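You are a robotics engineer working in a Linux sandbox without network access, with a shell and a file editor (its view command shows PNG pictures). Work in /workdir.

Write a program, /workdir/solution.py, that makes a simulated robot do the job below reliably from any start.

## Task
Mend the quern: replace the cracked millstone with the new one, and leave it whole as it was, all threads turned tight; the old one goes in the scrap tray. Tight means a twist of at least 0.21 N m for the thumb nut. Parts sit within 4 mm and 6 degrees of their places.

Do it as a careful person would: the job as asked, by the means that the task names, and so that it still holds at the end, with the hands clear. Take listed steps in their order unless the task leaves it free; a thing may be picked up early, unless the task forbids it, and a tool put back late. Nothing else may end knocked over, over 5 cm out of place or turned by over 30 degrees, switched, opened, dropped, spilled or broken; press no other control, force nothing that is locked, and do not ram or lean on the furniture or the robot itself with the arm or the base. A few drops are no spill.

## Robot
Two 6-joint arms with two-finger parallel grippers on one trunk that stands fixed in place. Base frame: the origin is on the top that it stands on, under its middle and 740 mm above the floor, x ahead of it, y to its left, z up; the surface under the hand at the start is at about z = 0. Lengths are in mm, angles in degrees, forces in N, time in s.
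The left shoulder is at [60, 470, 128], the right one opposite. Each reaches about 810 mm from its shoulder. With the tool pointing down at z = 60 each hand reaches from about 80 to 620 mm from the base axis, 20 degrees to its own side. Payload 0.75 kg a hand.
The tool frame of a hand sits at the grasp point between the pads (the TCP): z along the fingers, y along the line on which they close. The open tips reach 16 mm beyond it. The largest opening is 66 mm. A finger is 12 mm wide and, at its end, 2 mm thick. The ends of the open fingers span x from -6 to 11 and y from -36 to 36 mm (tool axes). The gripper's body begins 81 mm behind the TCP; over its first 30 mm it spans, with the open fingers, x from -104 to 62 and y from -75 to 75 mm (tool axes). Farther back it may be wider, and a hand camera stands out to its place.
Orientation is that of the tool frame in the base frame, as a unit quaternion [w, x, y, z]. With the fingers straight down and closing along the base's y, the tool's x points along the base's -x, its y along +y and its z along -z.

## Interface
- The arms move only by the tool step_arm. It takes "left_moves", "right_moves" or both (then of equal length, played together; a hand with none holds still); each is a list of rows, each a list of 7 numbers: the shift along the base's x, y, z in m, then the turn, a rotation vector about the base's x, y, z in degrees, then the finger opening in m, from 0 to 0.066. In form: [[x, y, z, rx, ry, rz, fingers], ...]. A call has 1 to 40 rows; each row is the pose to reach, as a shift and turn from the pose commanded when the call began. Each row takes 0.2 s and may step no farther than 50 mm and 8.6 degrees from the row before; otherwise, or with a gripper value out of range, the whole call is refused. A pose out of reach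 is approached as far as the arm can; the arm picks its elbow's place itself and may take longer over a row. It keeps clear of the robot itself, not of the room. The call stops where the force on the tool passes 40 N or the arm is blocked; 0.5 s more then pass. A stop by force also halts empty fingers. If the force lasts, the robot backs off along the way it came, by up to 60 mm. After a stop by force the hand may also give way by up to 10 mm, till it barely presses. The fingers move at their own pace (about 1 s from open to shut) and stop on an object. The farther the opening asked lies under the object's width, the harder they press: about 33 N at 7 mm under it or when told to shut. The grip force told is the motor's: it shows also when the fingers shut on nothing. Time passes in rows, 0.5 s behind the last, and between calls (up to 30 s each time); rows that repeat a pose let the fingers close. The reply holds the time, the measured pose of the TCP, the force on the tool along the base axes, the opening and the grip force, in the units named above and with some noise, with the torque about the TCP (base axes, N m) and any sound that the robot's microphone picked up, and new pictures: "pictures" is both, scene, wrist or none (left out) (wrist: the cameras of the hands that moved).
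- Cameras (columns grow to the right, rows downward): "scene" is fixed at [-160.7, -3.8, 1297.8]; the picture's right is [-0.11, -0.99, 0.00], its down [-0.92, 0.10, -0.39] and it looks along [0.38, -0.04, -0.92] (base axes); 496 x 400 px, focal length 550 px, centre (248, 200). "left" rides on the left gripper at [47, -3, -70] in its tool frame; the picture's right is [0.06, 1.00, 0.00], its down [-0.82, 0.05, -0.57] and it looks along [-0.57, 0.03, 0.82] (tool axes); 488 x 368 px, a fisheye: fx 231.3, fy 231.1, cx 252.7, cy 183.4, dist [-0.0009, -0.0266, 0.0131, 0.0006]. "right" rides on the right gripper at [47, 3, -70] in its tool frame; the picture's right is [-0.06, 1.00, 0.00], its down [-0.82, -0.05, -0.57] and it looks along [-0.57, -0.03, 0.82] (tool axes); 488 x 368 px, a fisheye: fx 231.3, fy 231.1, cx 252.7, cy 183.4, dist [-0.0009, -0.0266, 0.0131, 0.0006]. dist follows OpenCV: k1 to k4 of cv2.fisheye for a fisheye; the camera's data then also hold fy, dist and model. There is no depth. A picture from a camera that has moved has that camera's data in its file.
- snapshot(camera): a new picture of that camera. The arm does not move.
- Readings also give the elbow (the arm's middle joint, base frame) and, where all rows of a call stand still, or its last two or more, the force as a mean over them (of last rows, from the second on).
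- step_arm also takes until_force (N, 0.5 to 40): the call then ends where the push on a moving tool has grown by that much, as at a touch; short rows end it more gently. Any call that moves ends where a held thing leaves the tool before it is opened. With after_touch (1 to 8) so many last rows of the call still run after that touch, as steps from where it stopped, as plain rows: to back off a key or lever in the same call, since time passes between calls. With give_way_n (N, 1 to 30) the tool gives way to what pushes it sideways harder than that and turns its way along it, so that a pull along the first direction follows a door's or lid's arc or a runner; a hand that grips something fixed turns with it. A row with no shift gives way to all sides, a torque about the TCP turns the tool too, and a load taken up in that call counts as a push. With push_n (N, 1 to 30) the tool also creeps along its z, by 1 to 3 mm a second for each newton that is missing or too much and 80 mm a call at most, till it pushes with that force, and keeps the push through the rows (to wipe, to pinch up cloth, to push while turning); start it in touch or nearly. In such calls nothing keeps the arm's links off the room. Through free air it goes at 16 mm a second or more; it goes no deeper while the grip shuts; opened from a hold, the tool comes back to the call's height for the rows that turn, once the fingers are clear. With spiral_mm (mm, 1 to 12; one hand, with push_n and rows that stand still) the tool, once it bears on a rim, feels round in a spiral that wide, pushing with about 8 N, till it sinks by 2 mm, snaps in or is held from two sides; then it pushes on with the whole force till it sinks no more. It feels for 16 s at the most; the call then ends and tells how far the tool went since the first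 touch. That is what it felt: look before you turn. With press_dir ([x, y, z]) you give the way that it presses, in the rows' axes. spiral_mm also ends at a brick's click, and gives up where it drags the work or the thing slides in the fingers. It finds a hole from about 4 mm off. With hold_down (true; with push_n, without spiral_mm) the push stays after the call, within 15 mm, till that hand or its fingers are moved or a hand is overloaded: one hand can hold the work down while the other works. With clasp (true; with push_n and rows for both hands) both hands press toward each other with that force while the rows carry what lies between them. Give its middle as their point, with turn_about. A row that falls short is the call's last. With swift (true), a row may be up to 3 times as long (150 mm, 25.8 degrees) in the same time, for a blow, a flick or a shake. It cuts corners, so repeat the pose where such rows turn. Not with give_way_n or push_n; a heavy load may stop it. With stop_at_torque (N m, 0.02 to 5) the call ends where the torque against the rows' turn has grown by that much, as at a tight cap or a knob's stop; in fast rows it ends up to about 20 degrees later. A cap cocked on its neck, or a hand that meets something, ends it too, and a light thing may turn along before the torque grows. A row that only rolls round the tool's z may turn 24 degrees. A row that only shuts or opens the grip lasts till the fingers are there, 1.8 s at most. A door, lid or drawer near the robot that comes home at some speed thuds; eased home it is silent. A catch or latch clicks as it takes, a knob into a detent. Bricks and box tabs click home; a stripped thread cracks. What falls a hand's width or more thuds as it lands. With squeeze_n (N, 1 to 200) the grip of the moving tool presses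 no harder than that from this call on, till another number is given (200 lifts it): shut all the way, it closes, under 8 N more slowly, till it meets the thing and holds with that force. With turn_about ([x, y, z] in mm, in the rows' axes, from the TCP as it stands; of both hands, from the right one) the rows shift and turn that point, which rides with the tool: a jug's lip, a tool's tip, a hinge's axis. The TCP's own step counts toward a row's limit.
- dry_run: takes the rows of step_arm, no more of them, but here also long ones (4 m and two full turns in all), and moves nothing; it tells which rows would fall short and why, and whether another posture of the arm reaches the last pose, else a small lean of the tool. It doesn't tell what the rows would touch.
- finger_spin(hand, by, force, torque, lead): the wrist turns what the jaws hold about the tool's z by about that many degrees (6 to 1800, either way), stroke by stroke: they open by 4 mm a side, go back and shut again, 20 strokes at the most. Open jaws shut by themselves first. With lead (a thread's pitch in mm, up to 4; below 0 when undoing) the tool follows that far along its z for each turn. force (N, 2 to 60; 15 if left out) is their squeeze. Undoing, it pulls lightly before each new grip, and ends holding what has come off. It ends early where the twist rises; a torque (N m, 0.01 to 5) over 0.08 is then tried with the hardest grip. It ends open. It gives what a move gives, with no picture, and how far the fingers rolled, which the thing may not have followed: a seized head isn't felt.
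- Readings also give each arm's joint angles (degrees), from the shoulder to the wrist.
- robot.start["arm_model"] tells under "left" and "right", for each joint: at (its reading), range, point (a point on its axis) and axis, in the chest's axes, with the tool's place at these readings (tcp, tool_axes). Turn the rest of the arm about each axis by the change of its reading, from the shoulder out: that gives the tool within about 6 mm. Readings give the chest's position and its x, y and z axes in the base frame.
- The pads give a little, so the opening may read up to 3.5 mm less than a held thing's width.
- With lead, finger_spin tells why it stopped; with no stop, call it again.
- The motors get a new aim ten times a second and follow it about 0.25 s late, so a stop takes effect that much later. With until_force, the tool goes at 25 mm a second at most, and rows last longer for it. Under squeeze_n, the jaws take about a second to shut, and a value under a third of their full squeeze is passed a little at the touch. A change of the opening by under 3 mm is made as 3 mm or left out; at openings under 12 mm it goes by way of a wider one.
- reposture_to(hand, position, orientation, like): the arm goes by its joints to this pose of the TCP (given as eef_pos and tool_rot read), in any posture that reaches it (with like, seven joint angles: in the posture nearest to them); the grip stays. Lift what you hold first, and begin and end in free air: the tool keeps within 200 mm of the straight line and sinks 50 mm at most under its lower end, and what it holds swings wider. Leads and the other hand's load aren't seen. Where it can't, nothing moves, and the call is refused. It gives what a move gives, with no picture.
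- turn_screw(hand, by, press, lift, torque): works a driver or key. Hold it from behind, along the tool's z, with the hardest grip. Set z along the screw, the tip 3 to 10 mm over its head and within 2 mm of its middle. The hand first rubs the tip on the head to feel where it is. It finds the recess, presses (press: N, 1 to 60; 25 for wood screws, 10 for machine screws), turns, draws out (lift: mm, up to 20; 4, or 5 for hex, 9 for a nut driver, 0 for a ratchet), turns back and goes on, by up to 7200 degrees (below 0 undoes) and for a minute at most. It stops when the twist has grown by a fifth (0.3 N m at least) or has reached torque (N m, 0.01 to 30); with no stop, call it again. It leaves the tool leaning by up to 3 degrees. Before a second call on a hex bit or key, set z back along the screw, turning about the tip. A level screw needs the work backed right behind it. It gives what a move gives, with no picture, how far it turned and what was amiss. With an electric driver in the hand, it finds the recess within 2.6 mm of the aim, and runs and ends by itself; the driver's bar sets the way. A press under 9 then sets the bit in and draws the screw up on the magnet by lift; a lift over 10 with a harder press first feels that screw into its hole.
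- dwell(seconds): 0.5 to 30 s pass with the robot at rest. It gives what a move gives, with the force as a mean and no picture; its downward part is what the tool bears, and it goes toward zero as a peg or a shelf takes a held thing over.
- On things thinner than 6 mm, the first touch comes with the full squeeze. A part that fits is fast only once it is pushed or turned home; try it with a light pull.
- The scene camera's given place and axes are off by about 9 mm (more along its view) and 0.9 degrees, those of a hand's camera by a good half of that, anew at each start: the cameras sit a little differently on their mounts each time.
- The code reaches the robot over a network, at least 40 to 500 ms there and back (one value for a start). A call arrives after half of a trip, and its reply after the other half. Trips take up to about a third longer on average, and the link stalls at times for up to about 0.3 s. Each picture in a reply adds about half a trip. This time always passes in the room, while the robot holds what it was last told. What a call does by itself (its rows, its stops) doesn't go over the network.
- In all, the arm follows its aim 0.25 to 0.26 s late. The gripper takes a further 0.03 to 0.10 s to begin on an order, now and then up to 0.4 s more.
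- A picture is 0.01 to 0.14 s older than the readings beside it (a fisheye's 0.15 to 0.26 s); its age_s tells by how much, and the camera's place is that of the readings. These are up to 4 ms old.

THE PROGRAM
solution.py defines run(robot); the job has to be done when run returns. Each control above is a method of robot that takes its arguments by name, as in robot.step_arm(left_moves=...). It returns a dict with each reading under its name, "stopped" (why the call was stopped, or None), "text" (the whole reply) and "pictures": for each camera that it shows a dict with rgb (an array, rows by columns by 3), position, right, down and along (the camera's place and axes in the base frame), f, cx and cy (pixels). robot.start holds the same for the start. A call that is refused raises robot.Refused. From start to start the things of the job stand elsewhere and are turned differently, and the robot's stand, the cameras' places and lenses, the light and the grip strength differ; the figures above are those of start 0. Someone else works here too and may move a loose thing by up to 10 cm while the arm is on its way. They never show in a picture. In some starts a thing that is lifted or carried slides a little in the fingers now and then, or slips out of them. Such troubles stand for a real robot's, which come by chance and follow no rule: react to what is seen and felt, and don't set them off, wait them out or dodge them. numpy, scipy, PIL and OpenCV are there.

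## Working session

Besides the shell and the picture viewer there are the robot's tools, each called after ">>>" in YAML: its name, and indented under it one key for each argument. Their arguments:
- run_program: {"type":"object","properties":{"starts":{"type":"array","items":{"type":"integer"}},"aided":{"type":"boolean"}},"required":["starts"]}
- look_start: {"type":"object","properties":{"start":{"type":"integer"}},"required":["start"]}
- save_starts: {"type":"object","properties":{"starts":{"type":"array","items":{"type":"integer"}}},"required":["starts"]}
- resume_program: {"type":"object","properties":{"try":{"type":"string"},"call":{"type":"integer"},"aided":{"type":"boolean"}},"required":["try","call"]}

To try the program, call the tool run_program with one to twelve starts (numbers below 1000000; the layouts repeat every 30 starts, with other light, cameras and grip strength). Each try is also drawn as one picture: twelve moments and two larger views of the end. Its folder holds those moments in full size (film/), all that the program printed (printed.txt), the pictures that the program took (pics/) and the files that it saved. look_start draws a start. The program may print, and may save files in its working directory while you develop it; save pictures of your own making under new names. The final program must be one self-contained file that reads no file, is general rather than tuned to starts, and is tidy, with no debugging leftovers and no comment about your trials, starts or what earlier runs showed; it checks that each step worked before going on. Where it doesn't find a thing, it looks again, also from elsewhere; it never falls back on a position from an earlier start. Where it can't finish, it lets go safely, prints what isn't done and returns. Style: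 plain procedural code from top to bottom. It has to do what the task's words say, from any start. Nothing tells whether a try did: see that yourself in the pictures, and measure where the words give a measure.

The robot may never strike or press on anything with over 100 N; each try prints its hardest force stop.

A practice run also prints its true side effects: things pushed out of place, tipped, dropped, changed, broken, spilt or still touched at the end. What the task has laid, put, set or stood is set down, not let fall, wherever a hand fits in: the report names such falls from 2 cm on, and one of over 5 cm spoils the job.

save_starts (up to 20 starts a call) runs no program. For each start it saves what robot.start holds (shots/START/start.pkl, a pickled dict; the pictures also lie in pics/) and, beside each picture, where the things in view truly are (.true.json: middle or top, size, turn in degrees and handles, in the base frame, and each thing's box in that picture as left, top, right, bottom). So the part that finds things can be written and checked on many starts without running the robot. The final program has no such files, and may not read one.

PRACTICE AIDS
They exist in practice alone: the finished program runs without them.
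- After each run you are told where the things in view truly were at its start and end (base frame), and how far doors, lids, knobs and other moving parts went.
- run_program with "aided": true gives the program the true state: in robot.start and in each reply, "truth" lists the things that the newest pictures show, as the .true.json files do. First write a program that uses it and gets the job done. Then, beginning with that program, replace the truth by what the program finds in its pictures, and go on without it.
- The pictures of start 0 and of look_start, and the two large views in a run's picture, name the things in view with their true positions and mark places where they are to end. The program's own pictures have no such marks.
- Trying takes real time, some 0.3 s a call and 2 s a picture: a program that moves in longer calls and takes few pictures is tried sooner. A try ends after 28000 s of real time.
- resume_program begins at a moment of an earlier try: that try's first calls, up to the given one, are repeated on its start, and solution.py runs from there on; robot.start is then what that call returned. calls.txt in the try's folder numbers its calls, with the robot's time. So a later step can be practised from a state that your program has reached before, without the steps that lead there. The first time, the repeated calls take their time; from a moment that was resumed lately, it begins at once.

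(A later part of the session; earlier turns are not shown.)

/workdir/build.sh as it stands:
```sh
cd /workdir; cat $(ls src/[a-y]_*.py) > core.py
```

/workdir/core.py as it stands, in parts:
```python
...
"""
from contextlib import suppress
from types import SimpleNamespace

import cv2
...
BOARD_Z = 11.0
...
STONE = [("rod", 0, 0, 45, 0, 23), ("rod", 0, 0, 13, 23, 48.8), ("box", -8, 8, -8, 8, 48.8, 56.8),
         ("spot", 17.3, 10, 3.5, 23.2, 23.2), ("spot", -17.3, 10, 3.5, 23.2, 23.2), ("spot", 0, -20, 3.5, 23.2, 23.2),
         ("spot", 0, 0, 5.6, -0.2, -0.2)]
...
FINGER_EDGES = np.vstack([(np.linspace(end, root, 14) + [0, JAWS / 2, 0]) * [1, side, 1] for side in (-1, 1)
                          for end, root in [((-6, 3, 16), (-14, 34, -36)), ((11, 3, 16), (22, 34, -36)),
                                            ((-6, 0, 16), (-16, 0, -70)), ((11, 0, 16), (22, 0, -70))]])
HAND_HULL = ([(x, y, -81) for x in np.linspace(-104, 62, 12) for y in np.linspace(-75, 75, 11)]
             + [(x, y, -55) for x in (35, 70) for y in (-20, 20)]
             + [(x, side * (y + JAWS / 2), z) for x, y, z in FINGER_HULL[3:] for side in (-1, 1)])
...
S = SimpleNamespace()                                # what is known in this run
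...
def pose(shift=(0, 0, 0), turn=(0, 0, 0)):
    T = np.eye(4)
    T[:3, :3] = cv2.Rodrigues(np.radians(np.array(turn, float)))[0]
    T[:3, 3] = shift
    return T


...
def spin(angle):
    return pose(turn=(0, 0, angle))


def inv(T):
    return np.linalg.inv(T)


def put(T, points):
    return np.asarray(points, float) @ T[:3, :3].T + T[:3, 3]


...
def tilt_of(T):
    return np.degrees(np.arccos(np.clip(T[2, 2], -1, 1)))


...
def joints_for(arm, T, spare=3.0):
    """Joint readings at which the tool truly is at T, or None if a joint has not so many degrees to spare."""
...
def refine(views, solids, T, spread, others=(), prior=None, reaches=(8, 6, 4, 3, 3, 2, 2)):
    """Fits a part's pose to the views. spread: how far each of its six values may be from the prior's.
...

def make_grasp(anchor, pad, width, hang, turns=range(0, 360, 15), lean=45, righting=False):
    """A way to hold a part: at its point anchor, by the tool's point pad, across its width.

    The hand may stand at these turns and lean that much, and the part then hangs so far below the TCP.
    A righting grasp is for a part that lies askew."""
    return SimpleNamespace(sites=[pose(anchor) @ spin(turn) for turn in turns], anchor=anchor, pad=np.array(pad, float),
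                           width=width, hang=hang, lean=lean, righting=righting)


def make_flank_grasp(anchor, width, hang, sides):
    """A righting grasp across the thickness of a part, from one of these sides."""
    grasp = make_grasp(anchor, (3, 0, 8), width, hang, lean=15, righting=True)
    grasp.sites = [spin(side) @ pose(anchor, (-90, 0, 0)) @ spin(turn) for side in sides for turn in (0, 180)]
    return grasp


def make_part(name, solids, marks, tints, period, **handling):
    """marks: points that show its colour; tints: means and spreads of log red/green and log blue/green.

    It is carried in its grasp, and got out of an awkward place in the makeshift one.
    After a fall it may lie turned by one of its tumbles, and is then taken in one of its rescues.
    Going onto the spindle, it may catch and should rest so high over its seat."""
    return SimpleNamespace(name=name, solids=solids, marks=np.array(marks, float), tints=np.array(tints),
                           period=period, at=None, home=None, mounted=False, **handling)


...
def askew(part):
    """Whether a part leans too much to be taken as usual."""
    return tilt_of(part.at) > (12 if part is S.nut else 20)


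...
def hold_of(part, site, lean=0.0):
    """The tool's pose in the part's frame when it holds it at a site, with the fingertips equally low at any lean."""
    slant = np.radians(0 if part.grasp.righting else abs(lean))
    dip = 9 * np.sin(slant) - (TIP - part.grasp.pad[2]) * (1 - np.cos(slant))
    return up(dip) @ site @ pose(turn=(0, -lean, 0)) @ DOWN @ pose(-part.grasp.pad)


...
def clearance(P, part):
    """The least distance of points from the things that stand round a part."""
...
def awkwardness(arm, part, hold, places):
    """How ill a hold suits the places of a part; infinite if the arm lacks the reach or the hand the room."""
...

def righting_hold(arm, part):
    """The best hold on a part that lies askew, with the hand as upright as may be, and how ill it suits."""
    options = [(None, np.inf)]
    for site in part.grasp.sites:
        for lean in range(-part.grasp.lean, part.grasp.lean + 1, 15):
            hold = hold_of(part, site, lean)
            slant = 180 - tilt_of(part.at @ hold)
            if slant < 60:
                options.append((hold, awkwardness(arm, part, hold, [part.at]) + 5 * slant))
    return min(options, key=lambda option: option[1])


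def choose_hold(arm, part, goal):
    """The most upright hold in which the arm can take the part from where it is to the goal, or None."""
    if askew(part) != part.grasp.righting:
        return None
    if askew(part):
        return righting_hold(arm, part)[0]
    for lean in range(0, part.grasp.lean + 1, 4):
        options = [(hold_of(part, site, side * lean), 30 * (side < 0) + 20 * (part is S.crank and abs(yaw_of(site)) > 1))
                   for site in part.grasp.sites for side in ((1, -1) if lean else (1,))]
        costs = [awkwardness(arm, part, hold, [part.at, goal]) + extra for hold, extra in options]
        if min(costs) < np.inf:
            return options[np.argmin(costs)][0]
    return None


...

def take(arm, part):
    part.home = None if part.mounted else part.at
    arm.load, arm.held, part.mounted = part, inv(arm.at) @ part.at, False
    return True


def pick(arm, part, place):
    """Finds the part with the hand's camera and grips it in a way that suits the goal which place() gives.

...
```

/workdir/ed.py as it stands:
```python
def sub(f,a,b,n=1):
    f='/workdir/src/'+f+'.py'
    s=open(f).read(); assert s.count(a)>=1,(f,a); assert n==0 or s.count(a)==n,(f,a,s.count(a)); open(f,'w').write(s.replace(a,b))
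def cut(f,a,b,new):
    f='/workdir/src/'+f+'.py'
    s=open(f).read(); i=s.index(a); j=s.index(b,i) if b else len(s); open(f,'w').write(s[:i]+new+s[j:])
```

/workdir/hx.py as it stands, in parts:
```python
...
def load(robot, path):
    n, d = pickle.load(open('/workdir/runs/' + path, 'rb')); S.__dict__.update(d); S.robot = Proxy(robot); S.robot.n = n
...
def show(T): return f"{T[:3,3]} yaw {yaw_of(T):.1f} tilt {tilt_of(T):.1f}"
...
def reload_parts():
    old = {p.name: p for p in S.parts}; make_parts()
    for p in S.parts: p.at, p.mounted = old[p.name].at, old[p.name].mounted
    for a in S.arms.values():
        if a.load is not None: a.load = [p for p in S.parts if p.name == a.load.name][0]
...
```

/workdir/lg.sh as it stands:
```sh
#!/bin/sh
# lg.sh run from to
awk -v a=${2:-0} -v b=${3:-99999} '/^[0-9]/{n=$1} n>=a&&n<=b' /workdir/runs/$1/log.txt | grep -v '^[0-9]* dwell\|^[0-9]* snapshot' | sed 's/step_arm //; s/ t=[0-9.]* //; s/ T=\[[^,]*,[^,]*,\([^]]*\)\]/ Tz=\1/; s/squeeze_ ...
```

```bash
cd /workdir; sh lg.sh 073_start70 0 999 230; sh lg.sh 074_start70 0 999 260
```

```text
239 l rows=2 at=[278.7 84.8 195.1] tilt=[-1.9 -0.9] j7=-46.5 F=[1.1, -2.6, -0.3] Tz= 0.01 w=51.7/0.0
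240 l rows=3 at=[279. 83.5 228. ] tilt=[-2.5 -1.2] j7=-46.3 F=[-1.6, 2.1, -2.5] Tz= -0.01 w=51.7/0.0
 quern seen 0.22 [290.2 79.4 10.1] yaw -107.3 tilt 0.0
 crank seen 0.83 [279.9 94.9 113.8] yaw -105.5 tilt 0.0 change [-0. -0.1 -0.5 -0. -0. -0.3]
 fetched crank [279.9 94.9 113.8] yaw -105.5 tilt 0.0 True
 truth quern base [284.0, 88.0, 75.0] yaw -105.0 tilt 0
 truth millstone [275.0, 271.0, 40.0] yaw 146.0 tilt 0
 truth cracked millstone [286.0, 98.0, 94.0] yaw -105.0 tilt 0
 truth quern crank [286.0, 96.0, 140.0] yaw -106.0 tilt 0
 truth thumb nut [364.0, 244.0, 18.0] yaw -161.0 tilt 0
 truth scrap tray [263.0, -139.0, 22.0] yaw -79.0 tilt 0
243 l rows=5 at=[279.2 91.6 182.8] tilt=[-0.5 -0.5] j7=-45.3 F=[0.7, -1.8, 2.5] Tz= 0.0 w=51.7/0.1
 quern seen 0.90 [279.9 94.6 10.6] yaw -105.1 tilt 0.0
 crank seen 0.78 [279.9 94.7 112.8] yaw -105.3 tilt 0.0 change [ 0.1 0.1 -0.6 -0. -0. 0.2]
246 l rows=3 at=[278.1 93.7 160. ] tilt=[-0.3 -0.5] j7=-45.2 F=[-0.1, 0.1, 2.2] Tz= -0.02 w=51.7/0.1
 quern seen 0.87 [279.5 95. 10.7] yaw -105.0 tilt 0.1
 crank seen 0.72 [279.7 94.9 112.7] yaw -105.3 tilt 0.1 change [ 0.2 -0.1 -0.1 0. -0. -0. ]
249 l rows=5 at=[278.5 94.7 134.2] tilt=[ 0.1 -0.1] j7=-45.1 F=[0.4, 0.4, 1.0] Tz= 0.0 w=51.7/0.1
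250 l rows=2 at=[277.7 93.6 128.6] tilt=[0.5 0.5] j7=-45.1 F=[-1.2, 2.3, 0.8] Tz= 0.01 w=51.7/0.0
251 l rows=2 at=[279.2 91.3 130.4] tilt=[-0.5 -0.1] j7=-45.5 F=[2.6, -5.1, 0.2] Tz= -0.04 w=51.7/0.1
252 l rows=2 at=[279.7 93.1 130.8] tilt=[ 0.1 -0.3] j7=-44.8 F=[1.1, -1.1, -2.0] Tz= 0.02 w=51.7/0.1
253 l rows=2 at=[279.5 92.9 131. ] tilt=[ 0.1 -0.3] j7=-45.0 F=[1.9, -2.8, -0.9] Tz= 0.0 w=51.7/0.1
 quern seen 0.81 [280. 94.8 10.8] yaw -105.0 tilt 0.1
 crank seen 0.73 [280. 94.8 113.4] yaw -105.4 tilt 0.0 change [ 0. -0.1 0.6 -0. 0. -0.1]
256 l rows=2 at=[278.5 92.5 131.6] tilt=[-0.1 -0. ] j7=-45.2 F=[1.2, -2.6, -0.3] Tz= -0.01 w=29.5/32.8
257 l rows=3 at=[278.3 92.8 138.6] tilt=[0.3 0.3] j7=-45.3 F=[0.0, 0.4, -4.3] Tz= -0.02 w=29.5/32.9
258 l rows=5 at=[278.2 92.7 156.3] tilt=[0.3 0.2] j7=-45.2 F=[1.1, -1.2, -3.4] Tz= 0.02 w=29.5/33.4
259 l rows=4 at=[279.1 91.8 172.3] tilt=[-0.4 -0.2] j7=-45.6 F=[2.1, -3.0, -2.1] Tz= -0.02 w=29.5/33.1
 crank seen 0.64 [280. 94.1 154.2] yaw -106.0 tilt 0.9 change [-0.7 0.3 -0.2 -0.4 -0.5 -0.1]
262 l rows=9 at=[172.3 201.6 186.4] tilt=[-0.6 -0.8] j7=-22.0 F=[2.4, -4.3, -2.4] Tz= 0.02 w=29.5/33.3
263 l rows=10 at=[170.6 205. 65.5] tilt=[0.2 0.3] j7=-22.0 F=[0.1, 0.8, 0.4] Tz= 0.05 w=29.5/33.1
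 crank seen 0.75 [170.3 208.1 47.3] yaw -89.4 tilt 0.2 change [-0.1 0.2 0.5 0.1 0.4 0.1]
266 l rows=5 at=[171.1 203.7 44.4] tilt=[0.1 0.3] j7=-22.3 F=[0.7, -0.9, 0.0] Tz= 0.0 w=29.5/33.1
267 l rows=3 at=[171.5 203.2 36.1] tilt=[-0.1 0.3] j7=-22.6 F=[0.5, -0.6, -0.1] Tz= 0.0 w=29.5/33.1
268 l rows=2 at=[170.7 202.7 31.6] tilt=[0.3 0.4] j7=-22.5 F=[-0.6, 0.6, -0.5] Tz= 0.01 w=29.5/33.1
269 l rows=2 at=[172.2 201.9 27.9] tilt=[ 0.2 -0.1] j7=-22.6 F=[0.1, 1.4, 2.3] Tz= -0.02 w=29.5/33.4
270 l rows=2 at=[172.4 201.7 27.6] tilt=[0. 0.1] j7=-23.1 F=[-0.8, 4.9, 14.3] Tz= -0.19 w=29.5/32.8
271 l rows=2 at=[172.4 201.7 27.6] tilt=[0. 0.1] j7=-23.1 F=[-0.2, 1.6, 12.8] Tz= 0.01 w=29.5/33.5
 crank seen 0.71 [172.5 204.7 10.3] yaw -90.6 tilt 0.3 change [ 0.1 0.1 0.6 -0.1 -0. -0. ]
274 l rows=2 at=[175.4 202.3 27.3] tilt=[ 0.1 -0.4] j7=-22.4 F=[1.6, 2.0, 5.5] Tz= -0.01 w=52.2/0.0
275 l rows=4 at=[173.2 199.6 69.9] tilt=[-0.2 -0.2] j7=-22.7 F=[0.2, -0.6, -2.4] Tz= -0.01 w=52.6/0.1
 crank seen 0.64 [172.7 204.2 10.3] yaw -90.8 tilt 0.3 change [ 0.2 -0.5 -0. -0.2 0.3 -0.2]
 truth quern base [284.0, 88.0, 75.0] yaw -105.0 tilt 0
 truth millstone [275.0, 271.0, 40.0] yaw 146.0 tilt 0
 truth cracked millstone [286.0, 98.0, 94.0] yaw -106.0 tilt 0
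 truth quern crank [179.0, 206.0, 36.0] yaw -91.0 tilt 0
 truth thumb nut [364.0, 244.0, 18.0] yaw -161.0 tilt 0
 truth scrap tray [263.0, -139.0, 22.0] yaw -79.0 tilt 0
 CHECKPOINT 2 277
 mended
278 l rows=2 at=[173.3 199.2 71. ] tilt=[-0.4 -0.2] j7=-22.9 F=[0.7, -0.2, -1.7] Tz= 0.02 w=52.6/0.0
279 l rows=7 at=[171.8 194.6 205.1] tilt=[-0.4 0.3] j7=-23.3 F=[0.6, 0.4, -2.2] Tz= 0.01 w=52.6/0.1
280 l rows=19 at=[295.4 437.4 251.2] tilt=[0.5 0.6] j7=0.1 F=[-2.4, 0.2, -1.7] Tz= 0.01 w=52.6/0.0
281 r rows=2 at=[ 286.5 -451.1 259.9] tilt=[-4.4 0.3] j7=-0.3 F=[-2.1, -0.3, -1.3] Tz= -0.01 w=52.0/0.0
 calls 281 real 101 cpu 5
254 r rows=2 at=[284.5 67. 217.4] tilt=[24.4 -1.3] j7=-21.8 F=[1.3, 2.8, -1.1] Tz= -0.03 w=51.8/0.0
255 r rows=5 at=[284. 64.3 255.5] tilt=[25.3 -1.9] j7=-20.5 F=[-3.2, -7.4, -3.8] Tz= 0.0 w=51.8/0.1
 quern seen 0.90 [287.4 77.5 10.8] yaw -107.1 tilt 0.0
 cracked millstone seen 0.25 [286.8 77.6 57.1] yaw -108.1 tilt 0.1 change [-0.5 0.1 -7.7 -0. -0.1 -1.4]
 cracked millstone seen 0.26 [286.9 77.5 64.5] yaw -59.6 tilt 0.0 change [-0.4 0.1 -0.3 -0. -0. 47.1]
258 r rows=14 at=[287.2 77.5 220.2] tilt=[16.6 -6.8] j7=2.4 F=[-0.1, -4.1, -1.3] Tz= 0.06 w=51.8/0.0
 quern seen 0.80 [288. 78.4 11.3] yaw -106.9 tilt 0.1
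 cracked millstone survey [('0.30', '[303.1 76.4 66. ] yaw 69.0 tilt 1.9'), ('0.42', '[299.3 99.3 82.1] yaw 163.3 tilt 58.2')]
261 r rows=18 at=[375.8 -47.1 261.4] tilt=[11.1 -8.5] j7=2.1 F=[-4.6, -5.6, -3.5] Tz= -0.05 w=51.8/0.0
262 r rows=20 at=[ 289.9 -438. 260. ] tilt=[ 0.3 -1.8] j7=2.8 F=[3.1, 1.0, 1.8] Tz= 0.02 w=51.8/0.2
 cracked millstone spotted [('0.44', '[257.6 -78.4 11. ] yaw 62.7 tilt 0.0'), ('0.88', '[251.5 -86.9 60.6] yaw -177.4 tilt 141.7')]
265 r rows=17 at=[252.6 -90.3 161.1] tilt=[-1.1 0.7] j7=2.2 F=[-2.1, -4.7, -1.9] Tz= -0.01 w=51.8/0.1
266 r rows=2 at=[252. -85.1 161. ] tilt=[0.1 0. ] j7=2.5 F=[2.6, 5.9, 1.5] Tz= 0.04 w=51.8/0.1
 cracked millstone survey [('0.29', '[249.3 -74.1 12.9] yaw 71.0 tilt 2.4'), ('0.91', '[253.5 -84.2 62.5] yaw -166.2 tilt 141.2')]
 fetched cracked millstone [253.5 -84.2 62.5] yaw -166.2 tilt 141.2 False
 truth quern base [293.0, 71.0, 75.0] yaw -107.0 tilt 0
 truth millstone [275.0, 272.0, 40.0] yaw 146.0 tilt 0
 truth cracked millstone [256.0, -66.0, 39.0] yaw 74.0 tilt 143
 truth quern crank [178.0, 206.0, 36.0] yaw -90.0 tilt 0
 truth thumb nut [364.0, 244.0, 18.0] yaw -161.0 tilt 0
 truth scrap tray [262.0, -146.0, 22.0] yaw -80.0 tilt 0
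 set_right [(np.float64(inf), 'left', 26), (np.float64(inf), 'left', 23), (np.float64(inf), 'right', 26), (np.float64(inf), 'right', 23)]
 calls 268 real 86 cpu 26
```

```bash
cd /workdir; cat > t19.py <<'E'
from hx import *
import io
class R: f=io.StringIO()
n,d=pickle.load(open('runs/072_start70/ck_drop.pkl','rb')); S.__dict__.update(d); S.robot=R; reload_parts()
V=pickle.load(open('runs/074_start70/views.pkl','rb')); v=V[-1]
for p in S.parts: p.at,p.mounted=v.state[p.name]
T,s=refine([v],STONE,S.old.at,[12]*6); S.old.at=T; print(show(T),s, T[:3,2])
part=S.old; part.grasp=part.rescues[1]
print(S.arms['right'].limits)
for arm in S.arms.values():
  for site in part.grasp.sites:
    for lean in (0,):
        hold=hold_of(part,site,lean); H=part.at@hold; sl=180-tilt_of(H)
        if sl<60:
            hull=put(H,HAND_HULL)
            print(arm.name,'slant %.0f'%sl,H[:3,3],'dir',H[:3,2]*10,'q',joints_for(arm,H,5),'room %.0f low %.0f finger %.0f'%(clearance(hull,part),hull[:,2].min()-BOARD_Z,clearance(put(H,FINGER_EDGES),part)))
E
python3 t19.py
```

```text
[253.4 -84.2  62.5] yaw -175.3 tilt 141.3 0.90384614 [-0.1  0.6 -0.8]
[[-175.   77.]
 [-104.   70.]
 [   2.  178.]
 [-175.  175.]
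 [-105.  126.]
 [-175.  175.]]
left slant 52 [248.8 -47.5  77.2] dir [ 0.  -7.9 -6.2] q None room 0 low 40 finger 0
left slant 52 [254.8 -47.   76.7] dir [ 0.  -7.9 -6.2] q [ 61.1  22.2 105.   80.   20.1   0.7] room 0 low 43 finger 0
left slant 55 [258.7 -47.1  75.9] dir [-2.5 -7.8 -5.7] q None room 0 low 33 finger 0
left slant 55 [264.4 -47.9  74.4] dir [-2.5 -7.8 -5.7] q [54.3 28.6 96.6 75.3 41.   1.8] room 0 low 25 finger 0
left slant 60 [223.1 -60.1  71.6] dir [ 7.  -5.  -5.1] q None room 15 low 5 finger 19
left slant 60 [227.3 -56.4  73.8] dir [ 7.  -5.  -5.1] q None room 21 low 23 finger 20
left slant 54 [230.4 -54.2  75. ] dir [ 5.  -6.4 -5.8] q None room 10 low 30 finger 17
left slant 54 [235.6 -51.4  76.3] dir [ 5.  -6.4 -5.8] q None room 5 low 35 finger 16
left slant 52 [239.2 -49.9  76.9] dir [ 2.6 -7.4 -6.2] q None room 0 low 43 finger 9
left slant 52 [244.9 -48.2  77.3] dir [ 2.6 -7.4 -6.2] q None room 0 low 40 finger 11
right slant 52 [248.8 -47.5  77.2] dir [ 0.  -7.9 -6.2] q None room 0 low 40 finger 0
right slant 52 [254.8 -47.   76.7] dir [ 0.  -7.9 -6.2] q None room 0 low 43 finger 0
right slant 55 [258.7 -47.1  75.9] dir [-2.5 -7.8 -5.7] q None room 0 low 33 finger 0
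right slant 55 [264.4 -47.9  74.4] dir [-2.5 -7.8 -5.7] q None room 0 low 25 finger 0
right slant 60 [223.1 -60.1  71.6] dir [ 7.  -5.  -5.1] q None room 15 low 5 finger 19
right slant 60 [227.3 -56.4  73.8] dir [ 7.  -5.  -5.1] q None room 21 low 23 finger 20
right slant 54 [230.4 -54.2  75. ] dir [ 5.  -6.4 -5.8] q None room 10 low 30 finger 17
right slant 54 [235.6 -51.4  76.3] dir [ 5.  -6.4 -5.8] q None room 5 low 35 finger 16
right slant 52 [239.2 -49.9  76.9] dir [ 2.6 -7.4 -6.2] q None room 0 low 43 finger 9
right slant 52 [244.9 -48.2  77.3] dir [ 2.6 -7.4 -6.2] q None room 0 low 40 finger 11
```

```bash
cd /workdir; python3 - <<'E'
from ed import *
cut('f_parts', 'def make_grasp(', 'def make_part(', '''def make_grasp(anchor, pad, width, hang, turns=range(0, 360, 15), lean=45, righting=False):
    """A way to hold a part: at its point anchor, by the tool's point pad, across its width.

    The hand may stand at these turns and lean that much, and the part then hangs so far below the TCP.
    A righting grasp is for a part that lies askew."""
    return SimpleNamespace(sites=[pose(anchor) @ spin(turn) for turn in turns], anchor=anchor, pad=np.array(pad, float),
                           width=width, hang=hang, lean=lean, righting=righting, cants=(0,))


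def make_flank_grasp(anchor, width, hang, sides):
    """A righting grasp across the thickness of a part, from one of these sides. The pads may cant against its faces."""
    grasp = make_grasp(anchor, (3, 0, 8), width, hang, lean=15, righting=True)
    grasp.sites = [spin(side) @ pose(anchor, (-90, 0, 0)) @ spin(turn) for side in sides for turn in (0, 180)]
    grasp.cants = (-30, -15, 0, 15, 30)
    return grasp


''')
cut('g_hands', 'def righting_hold(', 'def choose_hold(', '''def righting_hold(arm, part):
    """The best hold on a part that lies askew, with the hand as upright as may be, and how ill it suits."""
    grasp, options = part.grasp, [(None, np.inf)]
    for site, cant, lean in product(grasp.sites, grasp.cants, range(-grasp.lean, grasp.lean + 1, 15)):
        hold = hold_of(part, site @ pose(turn=(cant, 0, 0)), lean)
        slant = 180 - tilt_of(part.at @ hold)
        if slant < 60:
            options.append((hold, awkwardness(arm, part, hold, [part.at]) + 5 * slant + 0.25 * cant ** 2))
    return min(options, key=lambda option: option[1])


''')
sub('a_head', 'from contextlib import suppress\n', 'from contextlib import suppress\nfrom itertools import product\n')
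sub('g_hands', '''    arm.load, arm.held, part.mounted = part, inv(arm.at) @ part.at, False
    return True
''', '''    arm.load, arm.held, part.mounted = part, inv(arm.at) @ part.at, False
    if any(part.grasp.cants):
        cant, pads = np.degrees(np.arctan(arm.held[2, 2] / arm.held[1, 2])), pose(part.grasp.pad)
        arm.held = pads @ pose(turn=(-cant, 0, 0)) @ inv(pads) @ arm.held
    return True
''')
sub('g_hands', '''def take(arm, part):
''', '''def take(arm, part):
    """Notes that the hand holds the part; canted pads have turned it till it lies flat on them."""
''')
E
sh build.sh; cat >> t19.py <<'E'
for arm in S.arms.values():
    t=time.time(); hold,c=righting_hold(arm,part); print(arm.name,c,time.time()-t)
    if hold is not None: H=part.at@hold; print(show(H),H[:3,2]*10,joints_for(arm,H),'cant',np.degrees(np.arccos(abs(hold[2,1]))))
E
python3 t19.py | tail -4
cat > queue.txt <<'E'
072_start70 drop 2 2
049_start70 drop 1 1
E
```

```text
left 288.03612651131056 0.4443683624267578
[232.4 -54.4  77.3] yaw 19.2 tilt 142.9 [ 2.1 -5.6 -8. ] [ 71.9  22.   97.   -3.7  21.9 -85. ] cant 14.999999999999996
right 342.9958860786496 0.5253651142120361
[255.3 -50.3  79.1] yaw -175.3 tilt 157.7 [-0.6 -3.7 -9.3] [65.7 39.5 60.4 -0.7 99.5 63.8] cant 29.999999999999993
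```

>>> resume_program:
  try: "072_start70"
  call: 253
  aided: true

```text
start 70: the program crashed; ended at 581 s after 116 calls; force stops 0; side effects: mm stone old was dropped, not set down; picture: runs/075_start70/film.png
truly, at the start (base frame, mm): quern base middle [293.0, 71.0, 75.0], turned -107.0 degrees; millstone middle [275.0, 271.0, 40.0], turned 146.0 degrees; quern crank middle [295.0, 78.0, 140.0], turned -107.0 degrees; thumb nut middle [295.0, 80.0, 130.0], turned -107.0 degrees; cracked millstone middle [295.0, 80.0, 94.0], turned -107.0 degrees; scrap top [263.0, -139.0, 15.0], turned -79.0 degrees; scrap tray middle [263.0, -139.0, 22.0], turned -79.0 degrees; quern board middle [294.0, 64.0, 6.0], turned -79.0 degrees; quern leaflet middle [636.0, 36.0, 133.0], turned -84.0 degrees
truly, at the end (base frame, mm): quern base middle [293.0, 71.0, 75.0], turned -107.0 degrees; millstone middle [275.0, 272.0, 40.0], turned 146.0 degrees; quern crank middle [178.0, 206.0, 36.0], turned -90.0 degrees; thumb nut middle [364.0, 244.0, 18.0], turned -161.0 degrees; cracked millstone middle [258.0, -65.0, 39.0], turned 73.0 degrees; scrap top [262.0, -145.0, 15.0], turned -80.0 degrees; scrap tray middle [262.0, -145.0, 22.0], turned -80.0 degrees; quern board middle [294.0, 64.0, 6.0], turned -79.0 degrees; quern leaflet middle [636.0, 36.0, 133.0], turned -84.0 degrees
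REDO 072_start70 drop 2 2
calls 369 real 288 cpu 38
Traceback (most recent call last):
  File "solution.py", line 11, in run
    devrun(robot,f'{name}/ck_{ck}.pkl',k,before)
    ~~~~~~^^^^^^^^^^^^^^^^^^^^^^^^^^^^^^^^^^^^^^
  File "/workdir/hx.py", line 88, in devrun
    action(); tr(*ALL); save(str(k + 1))
    ~~~~~~^^
  File "/workdir/core.py", line 1677, in scrap_old_stone
    shift(arm, S.old, lambda: swung(arm, S.old, S.tray.at @ up(4)), scrap)
    ~~~~~^^^^^^^^^^^^^^^^^^^^^^^^^^^^^^^^^^^^^^^^^^^^^^^^^^^^^^^^^^^^^^^^^
  File "/workdir/core.py", line 1606, in shift
    set_right(part)
    ~~~~~~~~~^^^^^^
  File "/workdir/core.py", line 1570, in set_right
    if pick(arm, part, lambda: part.at):
       ~~~~^^^^^^^^^^^^^^^^^^^^^^^^^^^^
  File "/workdir/core.py", line 1247, in pick
    raise Stuck(f"the {part.name} could not be gripped")
core.Stuck: the cracked millstone could not be gripped
```

>>> resume_program:
  try: "049_start70"
  call: 213
  aided: true

```text
start 70: the program ran to its end; ended at 710 s after 152 calls; force stops 0; side effects: none; picture: runs/076_start70/film.png
truly, at the start (base frame, mm): quern base middle [293.0, 71.0, 75.0], turned -107.0 degrees; millstone middle [275.0, 271.0, 40.0], turned 146.0 degrees; quern crank middle [295.0, 78.0, 140.0], turned -107.0 degrees; thumb nut middle [295.0, 80.0, 130.0], turned -107.0 degrees; cracked millstone middle [295.0, 80.0, 94.0], turned -107.0 degrees; scrap top [263.0, -139.0, 15.0], turned -79.0 degrees; scrap tray middle [263.0, -139.0, 22.0], turned -79.0 degrees; quern board middle [294.0, 64.0, 6.0], turned -79.0 degrees; quern leaflet middle [636.0, 36.0, 133.0], turned -84.0 degrees
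truly, at the end (base frame, mm): quern base middle [293.0, 72.0, 75.0], turned -107.0 degrees; millstone middle [275.0, 272.0, 40.0], turned 146.0 degrees; quern crank middle [179.0, 211.0, 36.0], turned 90.0 degrees; thumb nut middle [364.0, 244.0, 18.0], turned -161.0 degrees; cracked millstone middle [295.0, 81.0, 94.0], turned -107.0 degrees; scrap top [263.0, -139.0, 15.0], turned -79.0 degrees; scrap tray middle [263.0, -139.0, 22.0], turned -79.0 degrees; quern board middle [294.0, 64.0, 6.0], turned -79.0 degrees
REDO 049_start70 drop 1 1
CHECKPOINT fall255 255
CHECKPOINT fall322 322
CHECKPOINT 2 361
mended
calls 365 real 633 cpu 159
```

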